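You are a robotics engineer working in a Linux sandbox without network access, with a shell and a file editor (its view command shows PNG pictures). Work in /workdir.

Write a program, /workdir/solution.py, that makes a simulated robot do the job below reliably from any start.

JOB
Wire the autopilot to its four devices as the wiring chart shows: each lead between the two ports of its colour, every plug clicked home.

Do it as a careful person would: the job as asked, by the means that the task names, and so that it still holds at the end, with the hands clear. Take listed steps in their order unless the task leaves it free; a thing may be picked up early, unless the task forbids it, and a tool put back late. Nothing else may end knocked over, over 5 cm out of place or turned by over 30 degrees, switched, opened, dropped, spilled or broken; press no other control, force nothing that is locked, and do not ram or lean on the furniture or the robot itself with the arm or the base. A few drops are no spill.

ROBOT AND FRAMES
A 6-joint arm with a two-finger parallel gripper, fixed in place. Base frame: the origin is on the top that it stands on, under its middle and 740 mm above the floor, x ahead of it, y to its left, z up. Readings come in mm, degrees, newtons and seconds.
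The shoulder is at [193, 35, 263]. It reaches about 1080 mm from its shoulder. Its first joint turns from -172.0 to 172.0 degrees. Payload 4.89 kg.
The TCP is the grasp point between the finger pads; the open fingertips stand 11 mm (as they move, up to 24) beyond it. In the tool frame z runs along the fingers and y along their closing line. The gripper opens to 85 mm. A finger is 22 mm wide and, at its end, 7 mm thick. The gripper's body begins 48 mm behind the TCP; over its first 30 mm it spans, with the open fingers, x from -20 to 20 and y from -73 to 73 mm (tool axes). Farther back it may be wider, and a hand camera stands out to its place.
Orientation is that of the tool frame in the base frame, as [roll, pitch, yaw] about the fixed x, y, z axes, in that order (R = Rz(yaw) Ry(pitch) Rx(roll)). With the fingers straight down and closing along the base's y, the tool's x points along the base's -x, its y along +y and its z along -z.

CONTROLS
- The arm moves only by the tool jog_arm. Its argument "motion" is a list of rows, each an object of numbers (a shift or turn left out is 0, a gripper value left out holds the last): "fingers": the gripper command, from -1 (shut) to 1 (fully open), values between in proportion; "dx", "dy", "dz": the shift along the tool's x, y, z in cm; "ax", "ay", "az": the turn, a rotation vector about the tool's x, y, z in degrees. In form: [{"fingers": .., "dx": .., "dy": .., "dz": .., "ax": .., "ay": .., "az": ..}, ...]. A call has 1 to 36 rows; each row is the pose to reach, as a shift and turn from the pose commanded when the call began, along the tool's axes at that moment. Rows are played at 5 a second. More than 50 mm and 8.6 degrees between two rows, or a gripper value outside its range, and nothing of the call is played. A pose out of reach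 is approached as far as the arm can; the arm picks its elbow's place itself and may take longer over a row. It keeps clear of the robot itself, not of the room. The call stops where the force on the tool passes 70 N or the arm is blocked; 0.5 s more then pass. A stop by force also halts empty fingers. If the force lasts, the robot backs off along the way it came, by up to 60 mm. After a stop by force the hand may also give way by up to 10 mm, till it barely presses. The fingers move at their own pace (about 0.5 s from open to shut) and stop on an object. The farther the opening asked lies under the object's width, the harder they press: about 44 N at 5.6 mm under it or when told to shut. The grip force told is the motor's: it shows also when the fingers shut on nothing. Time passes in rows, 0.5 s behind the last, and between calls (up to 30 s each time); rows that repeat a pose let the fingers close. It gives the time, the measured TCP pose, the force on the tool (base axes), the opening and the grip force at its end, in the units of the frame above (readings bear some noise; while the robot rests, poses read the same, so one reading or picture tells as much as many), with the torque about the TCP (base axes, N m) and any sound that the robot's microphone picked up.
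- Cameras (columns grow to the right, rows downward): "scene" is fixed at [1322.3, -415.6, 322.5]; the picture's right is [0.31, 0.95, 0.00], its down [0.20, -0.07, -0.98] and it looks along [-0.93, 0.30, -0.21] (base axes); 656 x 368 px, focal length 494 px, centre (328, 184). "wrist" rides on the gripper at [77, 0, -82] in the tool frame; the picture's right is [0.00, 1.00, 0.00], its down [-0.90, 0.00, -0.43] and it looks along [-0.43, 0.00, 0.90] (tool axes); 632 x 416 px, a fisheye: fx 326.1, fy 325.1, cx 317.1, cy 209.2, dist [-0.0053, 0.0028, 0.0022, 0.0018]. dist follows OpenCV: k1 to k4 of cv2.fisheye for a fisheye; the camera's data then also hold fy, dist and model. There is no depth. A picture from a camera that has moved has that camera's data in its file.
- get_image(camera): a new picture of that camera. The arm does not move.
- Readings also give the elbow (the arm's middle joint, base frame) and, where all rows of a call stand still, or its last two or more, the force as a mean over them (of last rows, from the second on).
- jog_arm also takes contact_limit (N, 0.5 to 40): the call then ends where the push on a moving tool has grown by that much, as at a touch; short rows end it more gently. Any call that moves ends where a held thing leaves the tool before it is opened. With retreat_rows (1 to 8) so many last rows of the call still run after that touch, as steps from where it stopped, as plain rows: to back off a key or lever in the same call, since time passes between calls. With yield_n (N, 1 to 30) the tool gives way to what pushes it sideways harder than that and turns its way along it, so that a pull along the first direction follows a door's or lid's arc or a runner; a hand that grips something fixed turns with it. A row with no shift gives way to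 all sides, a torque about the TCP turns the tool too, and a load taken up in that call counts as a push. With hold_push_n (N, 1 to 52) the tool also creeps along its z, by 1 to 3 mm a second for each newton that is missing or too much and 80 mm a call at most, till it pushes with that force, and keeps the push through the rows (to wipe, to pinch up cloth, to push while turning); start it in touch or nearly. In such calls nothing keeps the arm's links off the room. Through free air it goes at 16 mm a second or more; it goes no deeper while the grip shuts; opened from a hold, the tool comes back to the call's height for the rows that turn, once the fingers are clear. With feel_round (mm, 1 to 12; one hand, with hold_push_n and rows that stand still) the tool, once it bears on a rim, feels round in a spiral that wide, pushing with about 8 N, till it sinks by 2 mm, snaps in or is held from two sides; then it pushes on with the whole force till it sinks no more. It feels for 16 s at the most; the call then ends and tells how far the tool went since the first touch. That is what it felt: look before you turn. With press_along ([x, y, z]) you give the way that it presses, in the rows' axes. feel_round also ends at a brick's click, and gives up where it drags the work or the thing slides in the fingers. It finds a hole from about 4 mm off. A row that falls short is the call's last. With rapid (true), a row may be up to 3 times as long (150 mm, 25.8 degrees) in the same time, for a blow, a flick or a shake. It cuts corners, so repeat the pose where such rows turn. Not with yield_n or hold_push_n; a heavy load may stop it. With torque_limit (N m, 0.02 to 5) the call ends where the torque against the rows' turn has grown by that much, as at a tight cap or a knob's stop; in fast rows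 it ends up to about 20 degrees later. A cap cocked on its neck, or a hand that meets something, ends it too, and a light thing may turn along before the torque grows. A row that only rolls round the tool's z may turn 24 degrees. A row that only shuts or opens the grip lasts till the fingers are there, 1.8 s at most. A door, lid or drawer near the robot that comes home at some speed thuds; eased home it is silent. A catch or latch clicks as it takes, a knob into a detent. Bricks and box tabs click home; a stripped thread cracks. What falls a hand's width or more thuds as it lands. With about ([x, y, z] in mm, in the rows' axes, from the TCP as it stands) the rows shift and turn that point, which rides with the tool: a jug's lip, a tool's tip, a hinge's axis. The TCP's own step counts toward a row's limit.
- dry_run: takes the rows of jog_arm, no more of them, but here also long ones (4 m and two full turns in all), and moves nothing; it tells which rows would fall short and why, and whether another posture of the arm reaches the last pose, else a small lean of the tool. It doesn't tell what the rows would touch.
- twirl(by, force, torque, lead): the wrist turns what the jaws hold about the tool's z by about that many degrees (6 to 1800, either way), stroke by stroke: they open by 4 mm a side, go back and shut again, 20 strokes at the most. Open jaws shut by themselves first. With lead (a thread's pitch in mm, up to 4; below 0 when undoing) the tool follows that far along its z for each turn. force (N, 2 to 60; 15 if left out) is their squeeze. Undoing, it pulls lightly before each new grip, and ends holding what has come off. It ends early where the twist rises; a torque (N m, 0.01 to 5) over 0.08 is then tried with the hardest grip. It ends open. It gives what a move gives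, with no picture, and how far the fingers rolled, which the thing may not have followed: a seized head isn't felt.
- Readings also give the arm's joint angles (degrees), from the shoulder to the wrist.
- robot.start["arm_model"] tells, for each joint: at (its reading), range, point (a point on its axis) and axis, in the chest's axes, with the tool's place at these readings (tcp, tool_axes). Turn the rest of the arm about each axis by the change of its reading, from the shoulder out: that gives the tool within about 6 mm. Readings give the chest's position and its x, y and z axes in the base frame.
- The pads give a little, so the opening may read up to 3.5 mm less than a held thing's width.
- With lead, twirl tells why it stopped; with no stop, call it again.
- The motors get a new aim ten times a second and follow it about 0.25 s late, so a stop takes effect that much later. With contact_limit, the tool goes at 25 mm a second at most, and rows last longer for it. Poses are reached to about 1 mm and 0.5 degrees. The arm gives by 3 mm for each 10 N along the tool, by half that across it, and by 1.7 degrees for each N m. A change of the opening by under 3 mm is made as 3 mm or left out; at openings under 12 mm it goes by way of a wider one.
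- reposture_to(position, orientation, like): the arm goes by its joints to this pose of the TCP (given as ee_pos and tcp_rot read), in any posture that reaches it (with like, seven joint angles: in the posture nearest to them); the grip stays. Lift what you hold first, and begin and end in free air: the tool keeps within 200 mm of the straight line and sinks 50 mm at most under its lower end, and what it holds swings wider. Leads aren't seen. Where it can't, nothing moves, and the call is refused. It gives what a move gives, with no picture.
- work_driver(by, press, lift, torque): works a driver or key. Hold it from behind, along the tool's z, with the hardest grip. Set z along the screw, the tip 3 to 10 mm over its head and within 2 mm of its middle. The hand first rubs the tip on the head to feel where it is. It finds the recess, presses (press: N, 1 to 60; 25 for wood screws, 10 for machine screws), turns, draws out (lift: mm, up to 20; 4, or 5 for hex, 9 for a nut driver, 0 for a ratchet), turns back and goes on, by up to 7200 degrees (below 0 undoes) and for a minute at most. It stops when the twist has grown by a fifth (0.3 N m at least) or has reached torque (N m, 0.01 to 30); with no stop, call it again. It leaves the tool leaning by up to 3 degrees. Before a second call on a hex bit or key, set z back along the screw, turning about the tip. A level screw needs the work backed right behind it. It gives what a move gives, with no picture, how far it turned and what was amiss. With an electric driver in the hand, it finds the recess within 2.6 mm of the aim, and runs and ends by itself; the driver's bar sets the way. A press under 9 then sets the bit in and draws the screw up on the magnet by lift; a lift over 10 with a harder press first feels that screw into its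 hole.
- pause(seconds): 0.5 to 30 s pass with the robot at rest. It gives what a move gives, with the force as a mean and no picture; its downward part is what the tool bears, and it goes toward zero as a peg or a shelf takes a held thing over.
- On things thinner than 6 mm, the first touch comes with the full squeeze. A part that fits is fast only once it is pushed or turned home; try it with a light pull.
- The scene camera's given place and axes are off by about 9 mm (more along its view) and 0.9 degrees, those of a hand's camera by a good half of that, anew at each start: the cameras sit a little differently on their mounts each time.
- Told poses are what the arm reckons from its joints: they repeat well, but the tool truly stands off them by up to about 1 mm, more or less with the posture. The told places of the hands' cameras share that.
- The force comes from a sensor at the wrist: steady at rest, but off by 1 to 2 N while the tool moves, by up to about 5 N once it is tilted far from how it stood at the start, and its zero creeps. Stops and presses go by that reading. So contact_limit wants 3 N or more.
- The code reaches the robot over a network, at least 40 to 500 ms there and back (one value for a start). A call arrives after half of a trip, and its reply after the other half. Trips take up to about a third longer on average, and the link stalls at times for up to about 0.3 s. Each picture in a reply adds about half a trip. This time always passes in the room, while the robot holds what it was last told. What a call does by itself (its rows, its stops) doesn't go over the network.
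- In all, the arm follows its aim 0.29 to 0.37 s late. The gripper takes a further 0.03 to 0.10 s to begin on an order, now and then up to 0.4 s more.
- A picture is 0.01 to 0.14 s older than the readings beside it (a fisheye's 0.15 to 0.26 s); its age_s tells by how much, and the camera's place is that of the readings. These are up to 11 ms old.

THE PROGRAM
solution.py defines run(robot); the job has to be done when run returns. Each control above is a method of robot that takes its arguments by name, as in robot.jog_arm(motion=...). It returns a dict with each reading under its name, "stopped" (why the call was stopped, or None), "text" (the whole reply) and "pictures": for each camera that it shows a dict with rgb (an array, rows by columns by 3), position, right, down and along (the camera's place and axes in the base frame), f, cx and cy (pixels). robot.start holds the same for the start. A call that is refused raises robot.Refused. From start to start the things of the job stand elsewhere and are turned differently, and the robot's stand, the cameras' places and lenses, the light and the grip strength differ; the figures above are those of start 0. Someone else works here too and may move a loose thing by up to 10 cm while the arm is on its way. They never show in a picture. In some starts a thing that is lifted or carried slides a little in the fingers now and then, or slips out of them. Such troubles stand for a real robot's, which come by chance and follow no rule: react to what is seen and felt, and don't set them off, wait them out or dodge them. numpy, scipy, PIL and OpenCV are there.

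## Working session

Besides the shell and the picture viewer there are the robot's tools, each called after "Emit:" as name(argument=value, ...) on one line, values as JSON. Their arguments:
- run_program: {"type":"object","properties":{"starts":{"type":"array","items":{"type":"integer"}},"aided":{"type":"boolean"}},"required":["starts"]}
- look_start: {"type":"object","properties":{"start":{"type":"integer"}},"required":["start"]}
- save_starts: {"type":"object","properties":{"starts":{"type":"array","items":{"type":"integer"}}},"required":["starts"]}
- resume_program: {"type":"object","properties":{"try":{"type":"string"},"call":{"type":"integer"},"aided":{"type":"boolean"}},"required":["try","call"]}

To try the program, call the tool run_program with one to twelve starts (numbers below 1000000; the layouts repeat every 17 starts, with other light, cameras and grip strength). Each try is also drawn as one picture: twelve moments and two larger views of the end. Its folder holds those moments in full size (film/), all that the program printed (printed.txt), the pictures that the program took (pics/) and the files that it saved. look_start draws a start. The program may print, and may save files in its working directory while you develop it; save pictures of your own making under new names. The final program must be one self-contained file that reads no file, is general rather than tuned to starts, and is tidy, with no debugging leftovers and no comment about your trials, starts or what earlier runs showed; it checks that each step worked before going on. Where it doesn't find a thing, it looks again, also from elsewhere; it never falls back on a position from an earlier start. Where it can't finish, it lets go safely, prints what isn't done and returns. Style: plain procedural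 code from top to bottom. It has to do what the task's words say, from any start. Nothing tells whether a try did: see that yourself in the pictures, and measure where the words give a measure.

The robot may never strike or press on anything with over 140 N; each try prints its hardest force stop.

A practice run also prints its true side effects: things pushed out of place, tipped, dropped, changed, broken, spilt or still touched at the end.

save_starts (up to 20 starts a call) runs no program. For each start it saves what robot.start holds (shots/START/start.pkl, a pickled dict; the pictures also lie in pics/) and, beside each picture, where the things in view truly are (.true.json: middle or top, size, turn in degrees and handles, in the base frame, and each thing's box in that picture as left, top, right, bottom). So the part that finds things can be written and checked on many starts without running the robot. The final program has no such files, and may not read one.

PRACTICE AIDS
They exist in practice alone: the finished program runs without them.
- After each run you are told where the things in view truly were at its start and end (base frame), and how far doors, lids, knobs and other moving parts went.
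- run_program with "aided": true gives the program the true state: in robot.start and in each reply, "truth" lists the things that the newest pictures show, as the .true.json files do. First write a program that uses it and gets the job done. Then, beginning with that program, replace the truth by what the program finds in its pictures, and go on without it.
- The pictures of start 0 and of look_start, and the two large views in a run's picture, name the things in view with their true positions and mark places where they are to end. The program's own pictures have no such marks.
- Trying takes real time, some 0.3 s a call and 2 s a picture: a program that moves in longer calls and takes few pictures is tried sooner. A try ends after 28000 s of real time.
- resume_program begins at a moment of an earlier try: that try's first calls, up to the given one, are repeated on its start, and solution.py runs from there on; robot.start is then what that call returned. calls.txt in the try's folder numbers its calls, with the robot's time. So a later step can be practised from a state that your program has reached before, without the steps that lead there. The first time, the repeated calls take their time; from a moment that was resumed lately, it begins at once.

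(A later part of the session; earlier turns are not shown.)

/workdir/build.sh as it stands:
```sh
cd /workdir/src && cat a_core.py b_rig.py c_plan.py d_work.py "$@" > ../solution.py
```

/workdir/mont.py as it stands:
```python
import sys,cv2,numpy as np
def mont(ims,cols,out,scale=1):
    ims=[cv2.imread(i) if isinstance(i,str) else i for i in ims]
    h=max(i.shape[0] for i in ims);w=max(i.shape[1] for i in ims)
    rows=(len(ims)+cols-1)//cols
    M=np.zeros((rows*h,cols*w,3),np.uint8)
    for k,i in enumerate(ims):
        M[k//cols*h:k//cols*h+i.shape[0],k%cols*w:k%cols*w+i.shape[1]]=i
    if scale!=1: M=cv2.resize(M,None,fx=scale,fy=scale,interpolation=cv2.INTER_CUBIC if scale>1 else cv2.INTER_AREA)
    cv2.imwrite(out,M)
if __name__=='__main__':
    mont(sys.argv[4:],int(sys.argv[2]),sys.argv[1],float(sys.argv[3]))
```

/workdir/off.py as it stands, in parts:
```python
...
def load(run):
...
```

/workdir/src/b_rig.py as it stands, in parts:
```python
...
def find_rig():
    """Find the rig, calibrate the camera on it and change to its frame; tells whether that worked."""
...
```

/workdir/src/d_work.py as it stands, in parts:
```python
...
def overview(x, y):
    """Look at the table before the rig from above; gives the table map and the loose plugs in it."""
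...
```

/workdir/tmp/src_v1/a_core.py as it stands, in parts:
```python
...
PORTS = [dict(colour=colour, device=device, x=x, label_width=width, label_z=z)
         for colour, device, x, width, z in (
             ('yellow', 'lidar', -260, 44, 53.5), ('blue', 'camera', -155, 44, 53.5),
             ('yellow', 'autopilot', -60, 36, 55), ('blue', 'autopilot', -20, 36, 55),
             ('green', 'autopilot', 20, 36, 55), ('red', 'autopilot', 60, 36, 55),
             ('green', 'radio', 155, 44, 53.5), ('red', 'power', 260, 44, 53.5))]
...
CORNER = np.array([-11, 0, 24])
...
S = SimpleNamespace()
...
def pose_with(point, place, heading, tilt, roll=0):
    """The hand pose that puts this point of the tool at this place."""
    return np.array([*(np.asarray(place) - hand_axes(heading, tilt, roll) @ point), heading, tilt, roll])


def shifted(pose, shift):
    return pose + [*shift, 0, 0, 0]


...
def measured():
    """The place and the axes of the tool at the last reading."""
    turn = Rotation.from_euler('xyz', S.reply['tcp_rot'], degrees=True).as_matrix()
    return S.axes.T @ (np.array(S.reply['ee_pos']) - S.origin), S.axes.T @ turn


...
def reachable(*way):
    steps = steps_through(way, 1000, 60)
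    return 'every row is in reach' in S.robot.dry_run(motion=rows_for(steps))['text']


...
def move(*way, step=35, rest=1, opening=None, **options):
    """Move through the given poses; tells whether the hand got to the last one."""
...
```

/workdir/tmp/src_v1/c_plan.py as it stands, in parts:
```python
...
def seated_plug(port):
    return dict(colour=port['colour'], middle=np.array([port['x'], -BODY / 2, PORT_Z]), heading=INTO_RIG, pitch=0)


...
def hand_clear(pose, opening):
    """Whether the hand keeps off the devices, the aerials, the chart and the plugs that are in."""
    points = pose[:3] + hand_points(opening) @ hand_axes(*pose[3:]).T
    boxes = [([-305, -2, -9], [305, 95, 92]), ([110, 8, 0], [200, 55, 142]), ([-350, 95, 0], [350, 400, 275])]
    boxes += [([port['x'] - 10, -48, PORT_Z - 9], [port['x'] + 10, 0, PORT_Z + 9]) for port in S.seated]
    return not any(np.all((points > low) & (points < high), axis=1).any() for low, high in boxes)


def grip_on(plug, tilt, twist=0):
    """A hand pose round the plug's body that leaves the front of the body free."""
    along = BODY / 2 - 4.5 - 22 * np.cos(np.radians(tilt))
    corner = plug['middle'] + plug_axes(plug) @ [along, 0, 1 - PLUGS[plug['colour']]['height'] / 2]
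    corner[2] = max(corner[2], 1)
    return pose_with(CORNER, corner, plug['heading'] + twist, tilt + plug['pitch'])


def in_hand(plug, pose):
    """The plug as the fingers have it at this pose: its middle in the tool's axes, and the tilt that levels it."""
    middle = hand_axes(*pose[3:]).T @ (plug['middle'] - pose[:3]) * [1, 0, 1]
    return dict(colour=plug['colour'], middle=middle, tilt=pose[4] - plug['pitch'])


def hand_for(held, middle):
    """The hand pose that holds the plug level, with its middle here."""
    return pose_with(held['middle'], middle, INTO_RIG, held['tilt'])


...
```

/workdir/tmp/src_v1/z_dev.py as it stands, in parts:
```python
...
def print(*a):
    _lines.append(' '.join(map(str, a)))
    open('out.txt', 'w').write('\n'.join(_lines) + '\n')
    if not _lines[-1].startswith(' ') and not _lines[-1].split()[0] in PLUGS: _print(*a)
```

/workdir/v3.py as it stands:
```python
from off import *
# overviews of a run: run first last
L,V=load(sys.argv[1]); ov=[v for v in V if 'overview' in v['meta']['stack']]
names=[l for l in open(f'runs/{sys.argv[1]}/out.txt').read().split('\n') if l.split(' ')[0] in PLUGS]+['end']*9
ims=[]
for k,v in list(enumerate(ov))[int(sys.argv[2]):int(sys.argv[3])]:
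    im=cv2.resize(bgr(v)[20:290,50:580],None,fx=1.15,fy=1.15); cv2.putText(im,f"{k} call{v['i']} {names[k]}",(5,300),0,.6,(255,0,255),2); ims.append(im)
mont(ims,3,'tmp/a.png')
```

View /workdir/tmp/a.png

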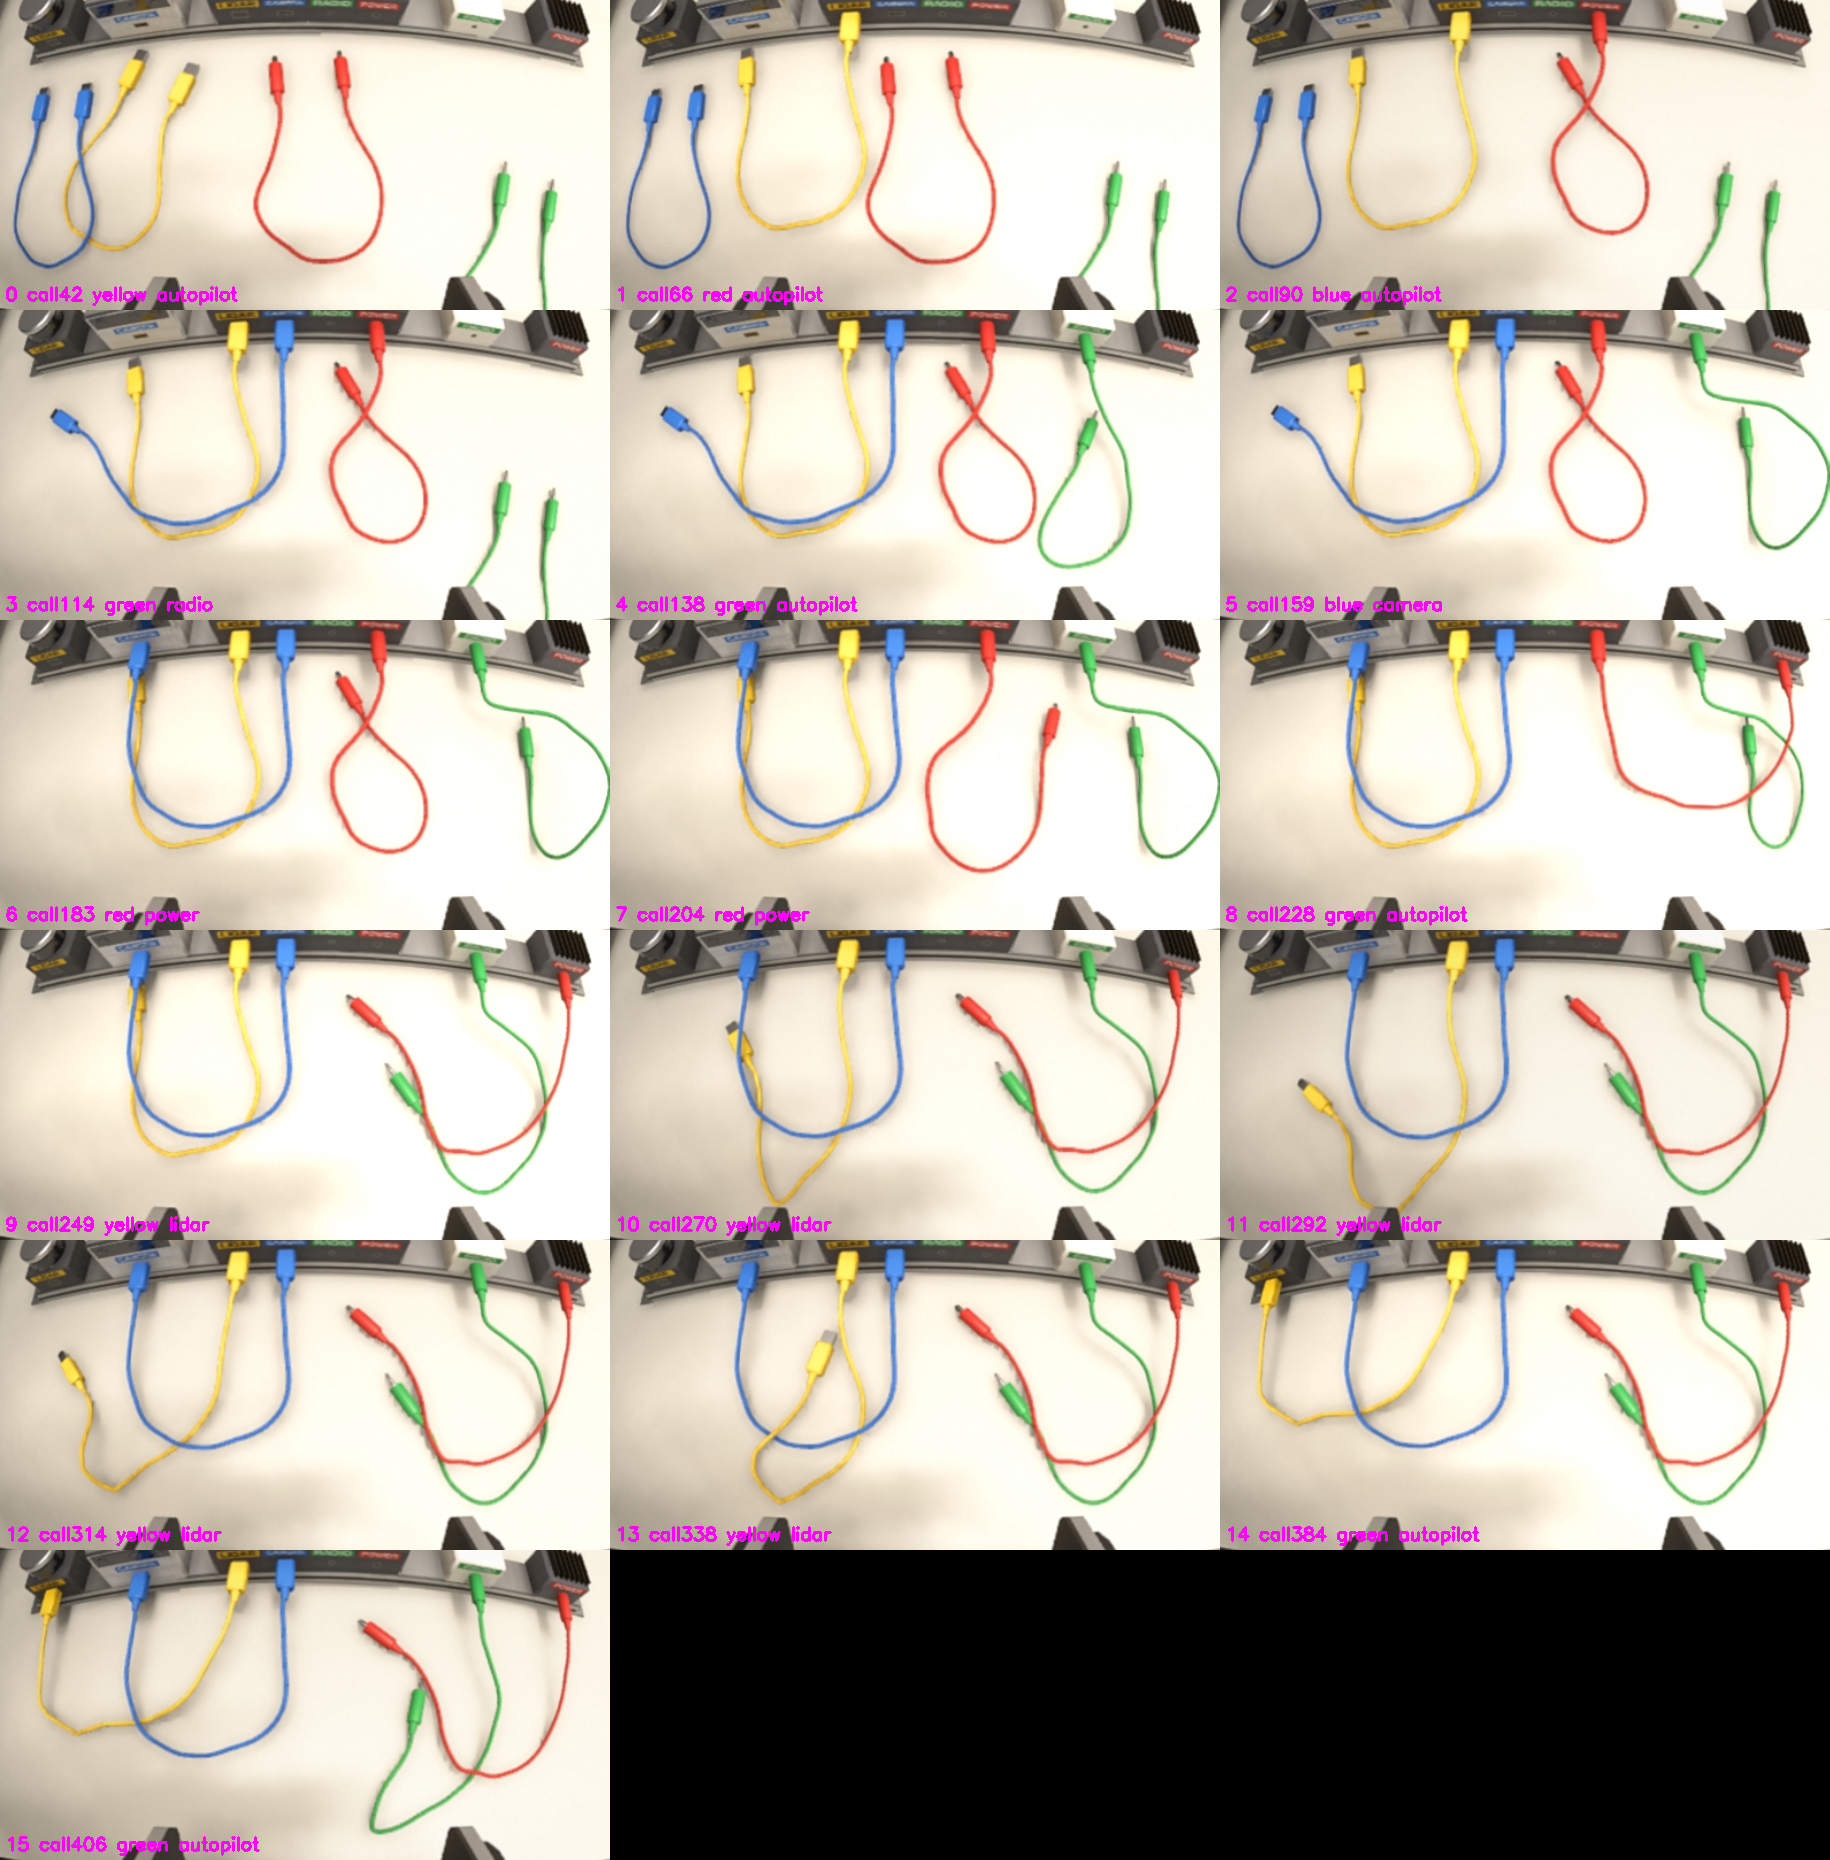

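```bash
cd /workdir; cat > sh.sh <<'E'
# compact log: run [first last]
cut -c1-100 runs/$1/out.txt | tail -n +2 | grep -v '^   again\|^   down\|^   port\|^   held' | sed 's/  */ /g; s/stopped in row \([0-9]*\).*/row \1/' | awk '/^[^ ]/{printf "\n%d %s:", n++, $0; next}{printf "%s;", $0}' | sed -n "$((${2:-0}+2)),$((${3:-99}+2))p"; echo
E
sh sh.sh 019_start19 0 17;  python v3.py 019_start19 0 12
```

```text
0 red autopilot: seen [ 88.4 -97. 7. ] [116.26, 0.87, 0.0] 2; width 12.7 24.0; push 20 True -0.9 [ 1.7 1.1 -0.6];
1 yellow autopilot: seen [ 24.4 -36.5 7.4] [95.56, 1.1, 0.0] 2; width 16.0 23.8; push 20 True 0.3 [-0.5 -1.9 -1.7];
2 green autopilot: seen [198.1 -67. 8. ] [78.79, 0.64, 0.0] 2; width 12.7 23.9; push 20 True -1.7 [ 2.8 1.1 -0.8];
3 blue camera: seen [-229.5 -147.9 6.1] [93.41, -6.32, 0.06] 2; width 16.0 23.7; push 20 False 9.4 [ 0.9 -1.9 -0.7]; push 20 False 9.6 [ 0.4 -2.2 -0.6]; push 20 True 0.3 [-1. -1.6 -1.2];
4 red power: seen [141.6 -45.5 7.3] [70.29, 0.61, 0.0] 2; width 12.7 23.6; push 20 True -3.1 [-0.6 2.3 -0.4];
5 green radio: seen [268.8 -35.8 7. ] [40.67, 1.94, 0.0] 2; no grip; no hold;
6 yellow lidar: seen [-42.2 -43.1 2.7] [71.28, -9.87, 0.11] 2; no grip; cord 73 3.2; lay [ 15. -175. 6.5] 73;
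7 yellow lidar: seen [ -31.2 -166.3 9.1] [122.56, -7.65, 0.0] 2; no grip; cord -5 16.0; lay [ -60. -190. 6.5] -5;
8 blue autopilot: seen [-121.3 -75.6 6.8] [90.09, 1.12, 0.01] 2; width 16.0 23.2; push 20 True 0.2 [-0.1 -2. -1.1];
9 yellow lidar: seen [ -70.7 -171.3 9.4] [103.7, -8.03, 0.0] 2; no grip; cord 19 16.0; lay [-105. -115. 6.5] 19;
10 yellow lidar: seen [-105.6 -114.9 8.6] [86.81, -6.06, 0.0] 2; no grip; cord 13 16.0; lay [-105. -70. 6.5] 13;
11 green radio: seen [268.9 -36. 7. ] [40.68, 1.81, 0.0] 2; no grip; no hold;
12 yellow lidar: seen [-105.4 -70.2 9.4] [83.8, -7.51, 0.0] 2; no grip; cord -5 16.0; lay [-225. -85. 6.5] -5;
13 green radio: seen [268.8 -35.9 7. ] [40.77, 1.88, 0.0] 2; no grip; no hold;
14 review -260 False None:
15 review 155 False [154.8 -16.2 39.9]: width 0.0 19.4;
16 yellow lidar: seen [-219.4 -60.4 10.8] [118.1, -12.35, 0.0] 2; no grip; cord -5 16.0; lay [-225. -145. 6.5] -5;
17 green radio: seen [268.8 -35.9 7.1] [40.79, 1.65, 0.0] 2; no grip; no hold;
```

View /workdir/tmp/a.png

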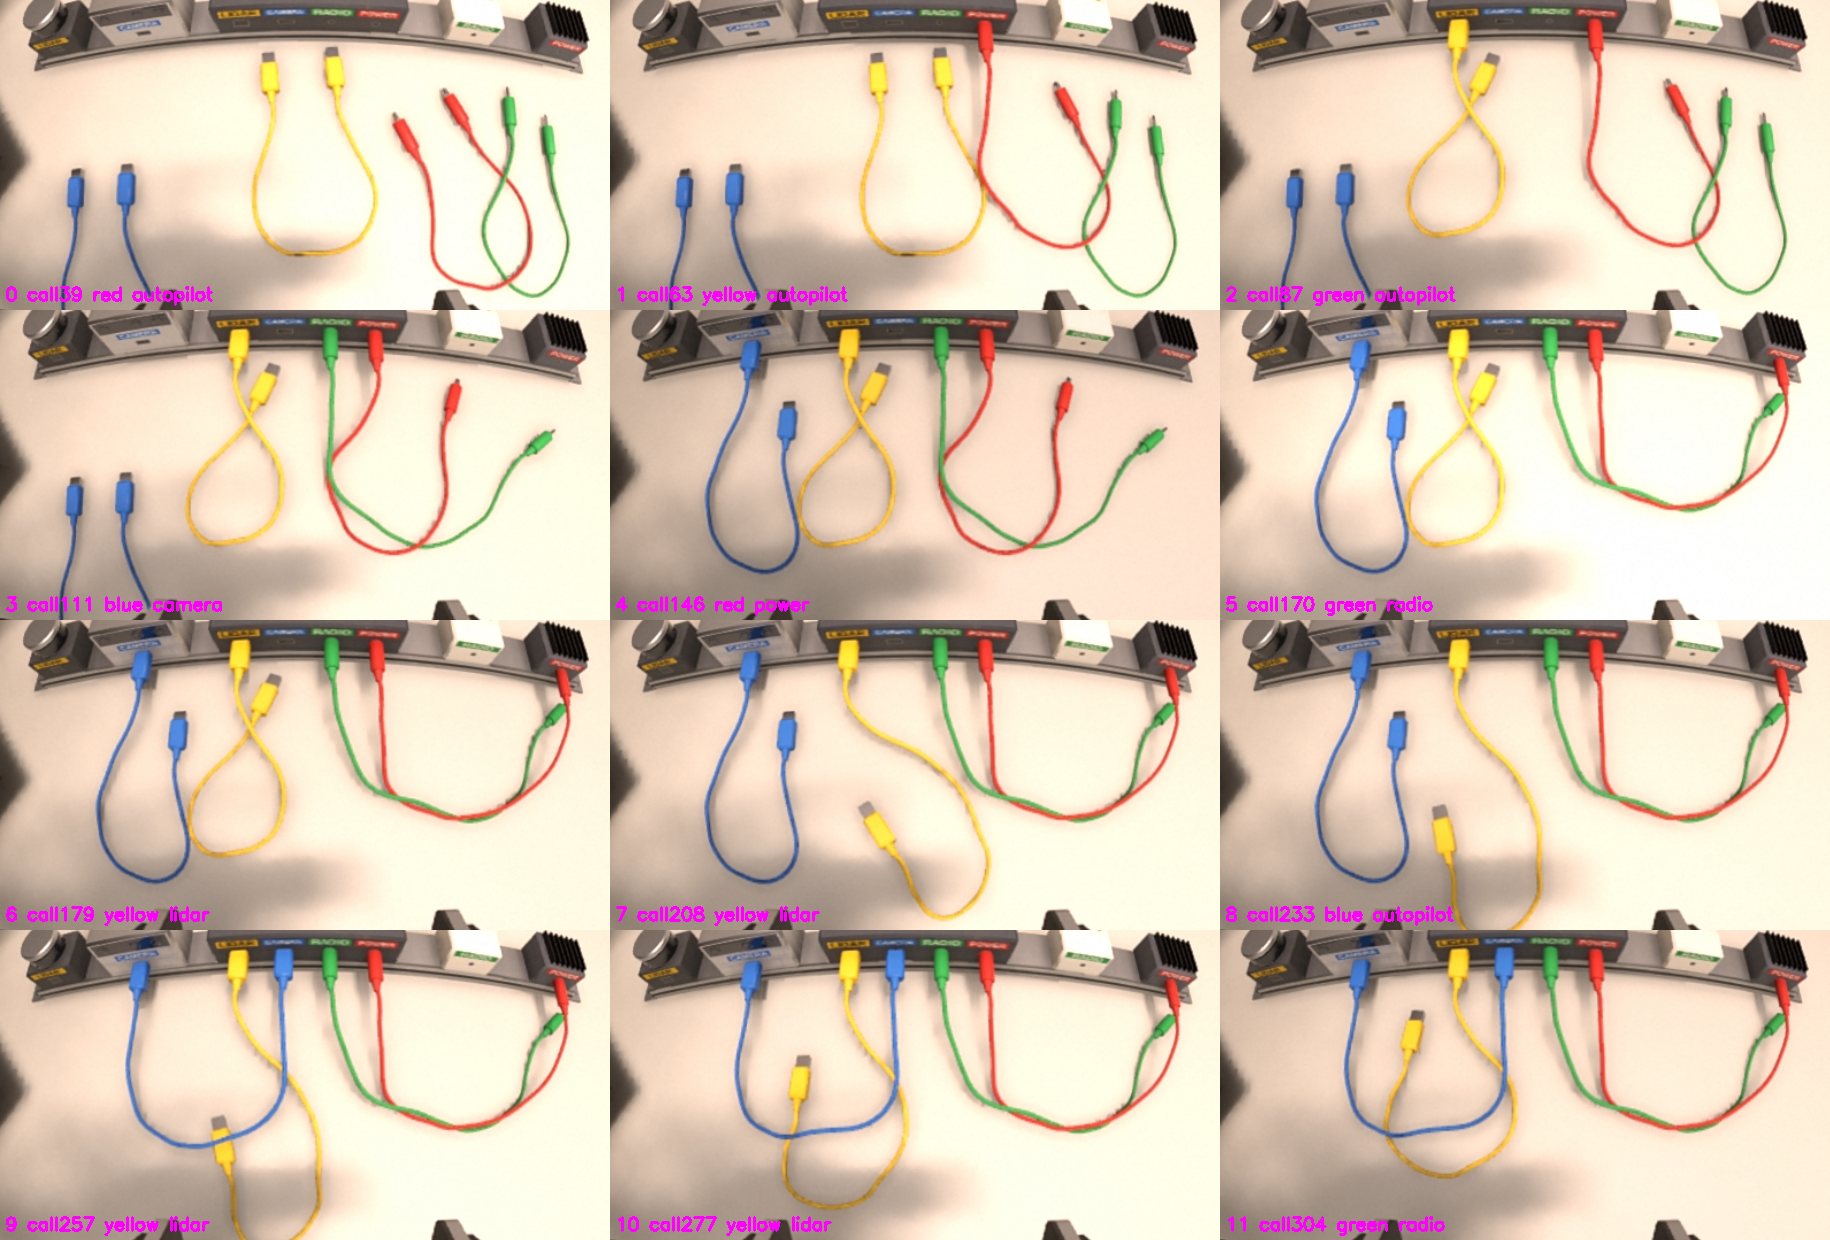

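```bash
cd /workdir; cat > tmp/d2.py <<'E'
import sys; sys.path.insert(0,'/workdir')
from off import *
L,V=load(sys.argv[1]); a,b=int(sys.argv[2]),int(sys.argv[3])
for i,(n,k,r,m) in list(enumerate(L))[a:b]:
    if n=='dry_run' and 'every row' not in r['text']: print(i,m['stack'][2:4],r['text'][:260])
print([ (kk,vv) for kk,vv in L[a][2].items() if kk not in('pictures','text')])
E
python tmp/d2.py 019_start19 277 304; sh sh.sh 019_start21 0 14
```

```text
284 ['choose_grip', 'reachable'] would fall short: row 4, 5, 6 (row 4: the arm would meet the robot's body; short by 7.0 mm and 0.0 degrees; no clear posture reaches the last pose from here; it does with the tool turned by [9.0, 9.0, 9.0] degrees about the base axes)
285 ['choose_grip', 'reachable'] would fall short: row 4, 5, 6 (row 4: the arm would meet the robot's body; short by 43.0 mm and 2.0 degrees; another posture of the arm reaches the last pose)
286 ['choose_grip', 'reachable'] would fall short: row 5, 6 (row 5: the arm would meet the robot's body; short by 23.0 mm and 0.0 degrees; no clear posture reaches the last pose from here; it does with the tool turned by [9.0, 9.0, 7.0] degrees about the base axes)
287 ['choose_grip', 'reachable'] would fall short: row 4, 5, 6 (row 4: the arm would meet the robot's body; short by 58.0 mm and 3.0 degrees; no clear posture reaches the last pose from here; it does with the tool turned by [7.0, 7.0, 11.0] degrees about the base axes)
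288 ['choose_grip', 'reachable'] would fall short: row 4, 5, 6 (row 4: the arm would meet the robot's body; short by 5.0 mm and 0.0 degrees; no clear posture reaches the last pose from here; it does with the tool turned by [10.0, 10.0, 5.0] degrees about the base axes)
289 ['choose_grip', 'reachable'] would fall short: row 4, 5, 6 (row 4: the arm would meet the robot's body; short by 43.0 mm and 2.0 degrees; another posture of the arm reaches the last pose)
290 ['choose_grip', 'reachable'] would fall short: row 4, 5, 6 (row 4: the arm would meet the robot's body; short by 58.0 mm and 3.0 degrees; no clear posture reaches the last pose from here; it does with the tool turned by [7.0, 7.0, 11.0] degrees about the base axes)
[('stopped', None), ('taken', '')]
0 red autopilot: seen [ 78.8 -98.8 7. ] [109.05, 1.13, 0.0] 2; width 12.9 38.9; push 20 True -0.2 [ 1.1 -2.1 -0.7];
1 yellow autopilot: seen [ 14.5 -36.8 7.3] [102.66, 1.57, 0.0] 2; width 15.9 38.7; push 20 True 0.6 [-0.1 -2.2 1.4];
2 green autopilot: seen [181.7 -48.4 7.3] [87.97, 1.21, 0.0] 2; width 12.9 39.0; push 20 True -0.2 [-0.6 -1.8 -0.9];
3 green radio: seen [232.6 -50.7 7.5] [44.51, 0.78, 0.0] 2; width 12.9 38.5; push 20 True -0.6 [ 0.1 -3.1 -1.2];
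4 red power: seen [ -4.9 -49.6 9.8] [105.72, -11.79, 0.0] 2; no grip; cord 151 2.4; lay [105. -85. 6.5] 151; tow stopped row 36;
5 red power: seen [ -1.1 -112.3 8.7] [134.7, -6.36, 0.05] 2; no grip; cord 1 12.9; lay [105. -85. 6.5] 1;
6 blue autopilot: seen [-181.6 -45.5 6.6] [77.73, 1.16, 0.0] 2; width 16.5 38.8; push 20 True 0.1 [-0.5 -1.2 -1.2];
7 blue camera: seen [-224.4 -33.1 4.4] [133.23, 1.0, 0.0] 1; width 15.9 39.3; push 20 True 0.1 [ 0.4 -2.1 -0.9];
8 yellow lidar: seen [-50. -51. 7.4] [71.71, 1.97, 0.03] 2; no grip; cord 67 3.3; lay [-105. -70. 6.5] 67;
9 yellow lidar: seen [-108.9 -70.5 9.9] [96.57, -12.11, 0.0] 2; no grip; cord -5 15.9; lay [-210. -100. 6.5] -5;
10 yellow lidar: seen [-203.7 -94.8 10.6] [121.93, -12.23, 0.0] 2; no grip; cord -5 15.9; lay [-210. -145. 6.5] -5;
11 yellow lidar: seen [-206.5 -139.7 10.8] [138.72, -12.16, 0.0] 2; no grip; cord -5 15.9; lay [-225. -85. 6.5] -5;
12 yellow lidar: seen [-218. -81.4 10.6] [121.47, -12.38, 0.0] 2; no grip; cord -5 15.9; lay [-105. -85. 6.5] -5;
13 red power: seen [ 99. -161.4 11.7] [-65.2, -11.97, 0.13] 2; no grip; no hold;
14 review -260 False None:
```

View /workdir/runs/019_start19/film.png

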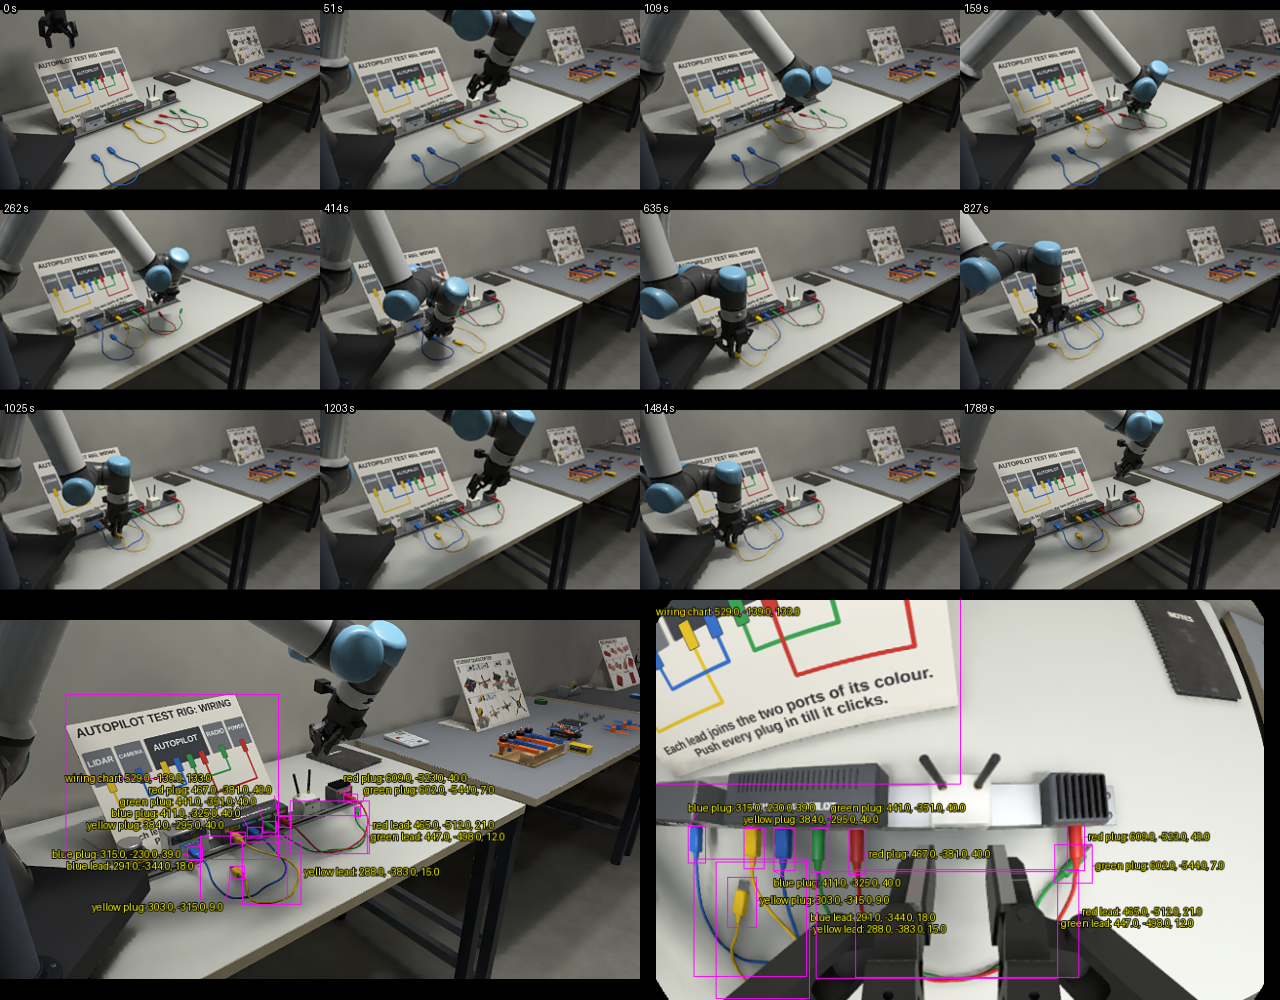

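```bash
cd /workdir; for i in $(seq 0 16); do f=$(ls -d runs/00[78]_start$i); echo -n "$i: "; grep -h "rig at" $f/printed.txt | cut -c1-50; done
cat > src/x_reach.py <<'E'
def run(robot):
    S.robot, S.reply, S.seated = robot, robot.start, []
    S.origin, S.axes, S.mount = np.zeros(3), np.eye(3), np.zeros(6)
    S.aim, S.readings = measured(), 1
    find_rig()
    overview(0,-200)
    move(pose_with(CORNER,[-100,-120,70],90,25))
    for port in (PORTS[0],PORTS[1],PORTS[7]):
        for tilt in (-10,0,5,10,15,20,28,35,42,50,60,70,80):
            plug=dict(colour=port['colour'],middle=np.array([0,-100,6.5]),heading=90,pitch=0)
            home=hand_for(in_hand(plug,grip_on(plug,tilt)),seated_plug(port)['middle'])
            print(port['x'],tilt,hand_clear(home,24),[int(reachable(shifted(home,[0,-25,10]),shifted(home,s))) for s in ([0,14,0],[0,0,0],[0,-20,0],[0,-35,22],[0,-12,60])])
    for tilt in (0,12,25,35):
        print('tilt',tilt)
        for y in (-50,-90,-130,-170,-210):
            print(y,' '.join(''.join('#' if reachable(pose_with(CORNER,[x,y,60],h,tilt),pose_with(CORNER,[x,y,1],h,tilt)) else '.' for h in (30,60,90,120,150)) for x in (-300,-260,-220,-180,-140)))
E
sh build.sh x_reach.py z_dev.py
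```

```text
0: 1: 2: 3: 4: 5: 6: 7: 8: 9: 10: 11: 12: 13: 14: 15: 16: 
```

Emit:
run_program(starts=[2])

```text
start 2: the program ran to its end; ended at 102 s after 736 calls; force stops 0; side effects: none; picture: runs/020_start2/film.png
truly, at the start (base frame, mm): yellow lead middle [338.0, -432.0, 3.0]; yellow plug middle [382.0, -332.0, 7.0], turned -39.0 degrees; yellow plug middle [428.0, -370.0, 7.0], turned -39.0 degrees; blue lead middle [120.0, -367.0, 3.0]; blue plug middle [169.0, -271.0, 6.0], turned -43.0 degrees; blue plug middle [213.0, -312.0, 6.0], turned -43.0 degrees; green lead middle [461.0, -609.0, 4.0]; green plug middle [534.0, -515.0, 7.0], turned -49.0 degrees; green plug middle [548.0, -566.0, 7.0], turned -45.0 degrees; red lead middle [425.0, -566.0, 4.0]; red plug middle [429.0, -459.0, 7.0], turned -19.0 degrees; red plug middle [487.0, -476.0, 7.0], turned -16.0 degrees
truly, at the end (base frame, mm): yellow lead middle [338.0, -432.0, 3.0]; yellow plug middle [382.0, -332.0, 7.0], turned -39.0 degrees; yellow plug middle [428.0, -370.0, 7.0], turned -39.0 degrees; blue lead middle [120.0, -367.0, 3.0]; blue plug middle [169.0, -271.0, 6.0], turned -43.0 degrees; blue plug middle [213.0, -312.0, 6.0], turned -43.0 degrees; green lead middle [461.0, -609.0, 4.0]; green plug middle [534.0, -515.0, 7.0], turned -49.0 degrees; green plug middle [548.0, -566.0, 7.0], turned -45.0 degrees; red lead middle [425.0, -566.0, 4.0]; red plug middle [429.0, -459.0, 7.0], turned -19.0 degrees; red plug middle [487.0, -476.0, 7.0], turned -16.0 degrees; wiring chart middle [529.0, -139.0, 133.0], turned -36.0 degrees
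rig at [ 434.6 -328.2  -45. ], from 47 label sightings that agree to 0.27 px
-260 -10 False [0, 0, 0, 0, 0]
-260 0 False [0, 0, 0, 0, 0]
-260 5 False [0, 0, 0, 0, 0]
-260 10 True [0, 0, 0, 0, 0]
-260 15 True [0, 0, 0, 0, 0]
-260 20 True [0, 0, 0, 0, 0]
-260 28 True [0, 0, 0, 0, 0]
-260 35 True [0, 0, 0, 0, 0]
-260 42 True [0, 0, 0, 0, 0]
-260 50 True [0, 0, 0, 0, 0]
-260 60 True [0, 0, 0, 0, 0]
-260 70 True [0, 0, 0, 0, 0]
-260 80 True [0, 0, 0, 0, 0]
-155 -10 False [1, 1, 1, 1, 1]
-155 0 False [1, 1, 1, 1, 1]
-155 5 False [1, 1, 1, 1, 1]
-155 10 True [1, 1, 1, 1, 1]
-155 15 True [1, 1, 1, 1, 1]
-155 20 True [1, 1, 1, 1, 1]
-155 28 True [1, 1, 1, 1, 1]
-155 35 True [1, 1, 1, 1, 1]
-155 42 True [1, 1, 1, 1, 1]
-155 50 True [1, 1, 1, 1, 1]
-155 60 True [1, 1, 1, 1, 1]
-155 70 True [1, 1, 1, 1, 1]
-155 80 True [1, 1, 1, 1, 1]
260 -10 False [1, 1, 1, 1, 1]
260 0 False [1, 1, 1, 1, 1]
260 5 False [1, 1, 1, 1, 1]
260 10 True [1, 1, 1, 1, 1]
260 15 True [1, 1, 1, 1, 1]
260 20 True [1, 1, 1, 1, 1]
260 28 True [1, 1, 1, 1, 1]
260 35 True [1, 1, 1, 1, 1]
260 42 True [1, 1, 1, 1, 1]
260 50 True [1, 1, 1, 1, 1]
260 60 True [1, 1, 1, 1, 1]
260 70 True [1, 1, 1, 1, 1]
260 80 True [1, 1, 1, 1, 1]
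tilt 0
-50 ..... ..... #.... ##### #####
-90 ..... ..... ##... ##### #####
-130 ..... ..... ##.#. ##### #####
-170 ..... ..... ##### ##### #####
-210 ..... #.### ##### ##### #####
tilt 12
-50 ..... ..... ..### .#### #####
-90 ..... ..... ....# ##### #####
-130 ..... ....# ...## ##### #####
-170 ..... ...## ##### ##### #####
-210 ..... ....# ..### ##### #####
tilt 25
-50 ..... ..... ..### .#### .####
-90 ..... ..... ...## .#### #####
-130 ..... ....# ...## .#### #####
-170 ..... ...## ...## ..### #####
-210 ....# ...## ...## ..### .####
tilt 35
-50 ..... ..... ...## .#### .####
-90 ..... ..... ...## ..### .####
-130 ..... ....# ...## ..### .####
-170 ..... ...## ...## ..### .####
-210 ....# ...## ...## ..### ..###
```

```bash
cd /workdir; for i in 0 5 6 8 9; do echo -n "$i: "; grep -h "rig at" runs/016_start$i/out.txt | cut -c1-50; done; python - <<'E'
import pickle,numpy as np
np.set_printoptions(precision=3,suppress=True,linewidth=200)
s=pickle.load(open('shots/2/start.pkl','rb'))
print(s.keys())
for k,v in s['arm_model'].items(): print(k,v)
print(s['text'][:1500])
L=pickle.load(open('runs/020_start2/log.pkl','rb'))
D=[(i,r['text']) for i,(n,k,r,m) in enumerate(L) if n=='dry_run' and m['stack']==['reachable']]
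for j in range(13):
    print([-10,0,5,10,15,20,28,35,42,50,60,70,80][j], D[1+5*j][1][18:250])
print([r['joint angles'] if 'joint angles' in r else r.keys() for n,k,r,m in L if n=='jog_arm'][-1])
E
```

```text
0: rig at [540.7 -24.3  -0. ], from 46 label sighting
5: rig at [540.4 -24.7  -0. ], from 45 label sighting
6: rig at [539.5 -23.7   0. ], from 47 label sighting
8: rig at [539.6 -74.5   0. ], from 48 label sighting
9: rig at [540.6 -24.3  -0. ], from 46 label sighting
dict_keys(['stopped', 'text', 'clock', 'ee_pos', 'tcp_rot', 'wrist_force', 'moment', 'grip_width', 'gripper_force', 'joint angles', 'elbow', 'chest position', 'chest axes', 'pictures', 'arm_model'])
at [-103.46, 16.96, 0.0, 89.83, 106.83, 90.0, -103.39]
range [[-170.0, 170.0], [-95.0, 112.0], [0.0, 0.0], [2.0, 164.0], [-66.0, 273.0], [-170.0, 170.0], [-175.0, 175.0]]
point [[60.0, 0.0, 0.0], [194.2, -32.1, 0.0], [194.2, -32.1, 0.0], [38.0, -122.2, 406.6], [-49.4, -487.2, 293.4], [74.1, -516.7, 293.4], [50.8, -614.0, 193.4]]
axis [[0.0, 0.0, 1.0], [0.9725, -0.2327, 0.0], [0.0, 0.0, 0.0], [0.9725, -0.2327, 0.0], [-0.9725, 0.2327, 0.0], [0.2327, 0.9725, -0.0008], [-0.0002, -0.0007, -1.0]]
slides [False, False, False, False, False, False, False]
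tcp [50.8, -614.1, 51.4]
tool_axes [[-1.0, 0.0013, 0.0002], [0.0013, 1.0, -0.0007], [-0.0002, -0.0007, -1.0]]
clock: 0.0
ee_pos: [50.8, -614.2, 314.4]
tcp_rot: [-180.0, 0.0, 179.9]
wrist_force: [0.0, 0.0, 0.0]
moment: [0.0, 0.0, 0.0]
grip_width: 85.3
gripper_force: 0.0
joint angles: [-103.5, 17.0, 0.0, 89.8, 106.8, 90.0, -103.4]
elbow: [37.9, -122.0, 669.9]
chest position: [0.1, -0.0, 263.2]
chest axes: [[1.0, 0.0, 0.0], [0.0, 1.0, 0.0], [0.0, 0.0, 1.0]]
-10 row 1, 2 (row 1: the arm would meet the robot's body; short by 41.0 mm and 8.0 degrees; another posture of the arm reaches the last pose)
0 row 1, 2 (row 1: the arm would meet the robot's body; short by 37.0 mm and 5.0 degrees; another posture of the arm reaches the last pose)
5 row 1, 2 (row 1: the arm would meet the robot's body; short by 32.0 mm and 4.0 degrees; another posture of the arm reaches the last pose)
10 row 1, 2 (row 1: the arm would meet the robot's body; short by 28.0 mm and 2.0 degrees; another posture of the arm reaches the last pose)
15 row 1, 2 (row 1: the arm would meet the robot's body; short by 21.0 mm and 1.0 degrees; another posture of the arm reaches the last pose)
20 row 1, 2 (row 1: the arm would meet the robot's body; short by 14.0 mm and 0.0 degrees; no clear posture reaches the last pose from here; it does with the tool turned by [10.0, 10.0, 5.0] degrees about the base axes)
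28 row 1, 2 (row 1: the arm would meet the robot's body; short by 23.0 mm and 0.0 degrees; no clear posture reaches the last pose from here; it does with the tool turned by [9.0, 9.0, 7.0] degrees about the base axes)
35 row 1, 2 (row 1: the arm would meet the robot's body; short by 33.0 mm and 2.0 degrees; no clear posture reaches the last pose from here; it does with the tool turned by [9.0, 9.0, 9.0] degrees about the base axes)
42 row 1, 2 (row 1: the arm would meet the robot's body; short by 42.0 mm and 4.0 degrees; no clear posture reaches the last pose from here; it does with the tool turned by [8.0, 8.0, 10.0] degrees about the base axes)
50 row 1, 2 (row 1: the arm would meet the robot's body; short by 52.0 mm and 7.0 degrees; no clear posture reaches the last pose from here; it does with the tool turned by [14.0, 14.0, 23.0] degrees about the base axes)
60 row 1, 2 (row 1: the arm would meet the robot's body; short by 58.0 mm and 12.0 degrees; no clear posture reaches the last pose from here; it does with the tool turned by [-8.0, 22.0, 18.0] degrees about the base axes)
70 row 1, 2 (row 1: the arm would meet the robot's body; short by 59.0 mm and 14.0 degrees; no clear posture reaches the last pose from here; it does with the tool turned by [21.0, -21.0, 0.0] degrees about the base axes)
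80 row 1, 2 (row 1: the arm would meet the robot's body; short by 59.0 mm and 19.0 degrees; no clear posture reaches the last pose from here; it does with the tool turned by [9.0, -6.0, 10.0] degrees about the base axes)
[-88.2, 14.8, 0.0, 131.8, 128.7, 72.1, 43.8]
```

```bash
cd /workdir; python v3.py 019_start21 0 6; cp tmp/a.png tmp/b.png; python v3.py 019_start33 0 12; python -c "
import cv2,numpy as np
cv2.imwrite('tmp/a.png',np.vstack([cv2.imread('tmp/b.png'),cv2.imread('tmp/a.png')]))"; sh sh.sh 019_start33 0 14; grep -n "port -60" runs/019_start33/out.txt
```

```text
0 red autopilot: seen [ 85. -63.1 7. ] [61.43, 0.77, 0.0] 2; width 12.8 40.4; push 20 True 0.2 [ 0.5 -0.8 -1.3];
1 green autopilot: seen [209.5 -31.6 7.3] [64.63, 1.46, 0.0] 2; width 12.8 40.9; push 20 False 14.0 [-0.6 -2.6 0.5]; push 20 False 14.0 [-0.3 -1.9 0.2]; push 20 True 0.2 [-0. -0.6 3.1];
2 yellow autopilot: seen [-110.5 -43.5 7.6] [115.53, 1.36, 0.0] 2; width 16.0 40.8; push 20 True 0.4 [-0.7 -2.1 -0.8];
3 blue autopilot: seen [-264. -29.9 7.2] [104.0, 1.26, 0.0] 2; width 16.0 40.3; push 20 True 0.0 [-0.5 -2.2 -1.5];
4 red power: seen [138.8 -91.4 7.1] [63.56, 0.94, 0.0] 2; width 12.8 40.6; push 20 True 0.2 [-1.1 -1.4 2.4];
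5 green radio: seen [246.6 -61.3 7.9] [33.16, 1.65, 0.0] 2; no grip; cord 43 6.4; lay [165. -85. 6.5] 43;
6 green radio: seen [175.2 -84.3 7. ] [54.2, 1.11, 0.0] 2; width 12.8 40.8; push 20 True -0.0 [ 0.6 -1.9 -1.1];
7 blue camera: seen [-247.8 -66.9 7.6] [148.04, 2.32, 0.0] 2; width 16.0 41.1; push 20 True 0.2 [ 0.2 -2.6 -0.7];
8 yellow lidar: seen [-164.5 -69.8 7. ] [115.91, 1.41, 0.0] 2; no grip; cord 133 2.4; lay [-210. -100. 6.5] 133;
9 yellow lidar: seen [-168.3 -100.8 7. ] [108.59, 2.75, 0.0] 2; no grip; cord 85 2.9; lay [-210. -100. 6.5] 85;
10 yellow lidar: seen [-221.6 -100.6 8.6] [117.88, -5.89, 0.0] 2; width 16.0 40.8; push 20 True 0.4 [-0.3 -0.7 1.1];
11 review -60 True [-62.5 -17.5 40.1]: width 16.0 40.4; push 20 False 1.1 [-2.4 -1.3 -0.4]; push 26 False 1.1 [ 1.8 -1.4 -1.3]; push 30 False 1.1 [-1.5 -2.2 -1. ];
12 yellow autopilot: not seen;
13 yellow autopilot: seen [-61.2 -15.4 40.6] [86.03, -0.79, 0.02] 2; no grip; no hold;
14 yellow autopilot: not seen;

97:   port -60 [-2.5 -2.5  0.1] 0.0
151:   port -60 [-1.6  0.3  0.1] 0.03
```

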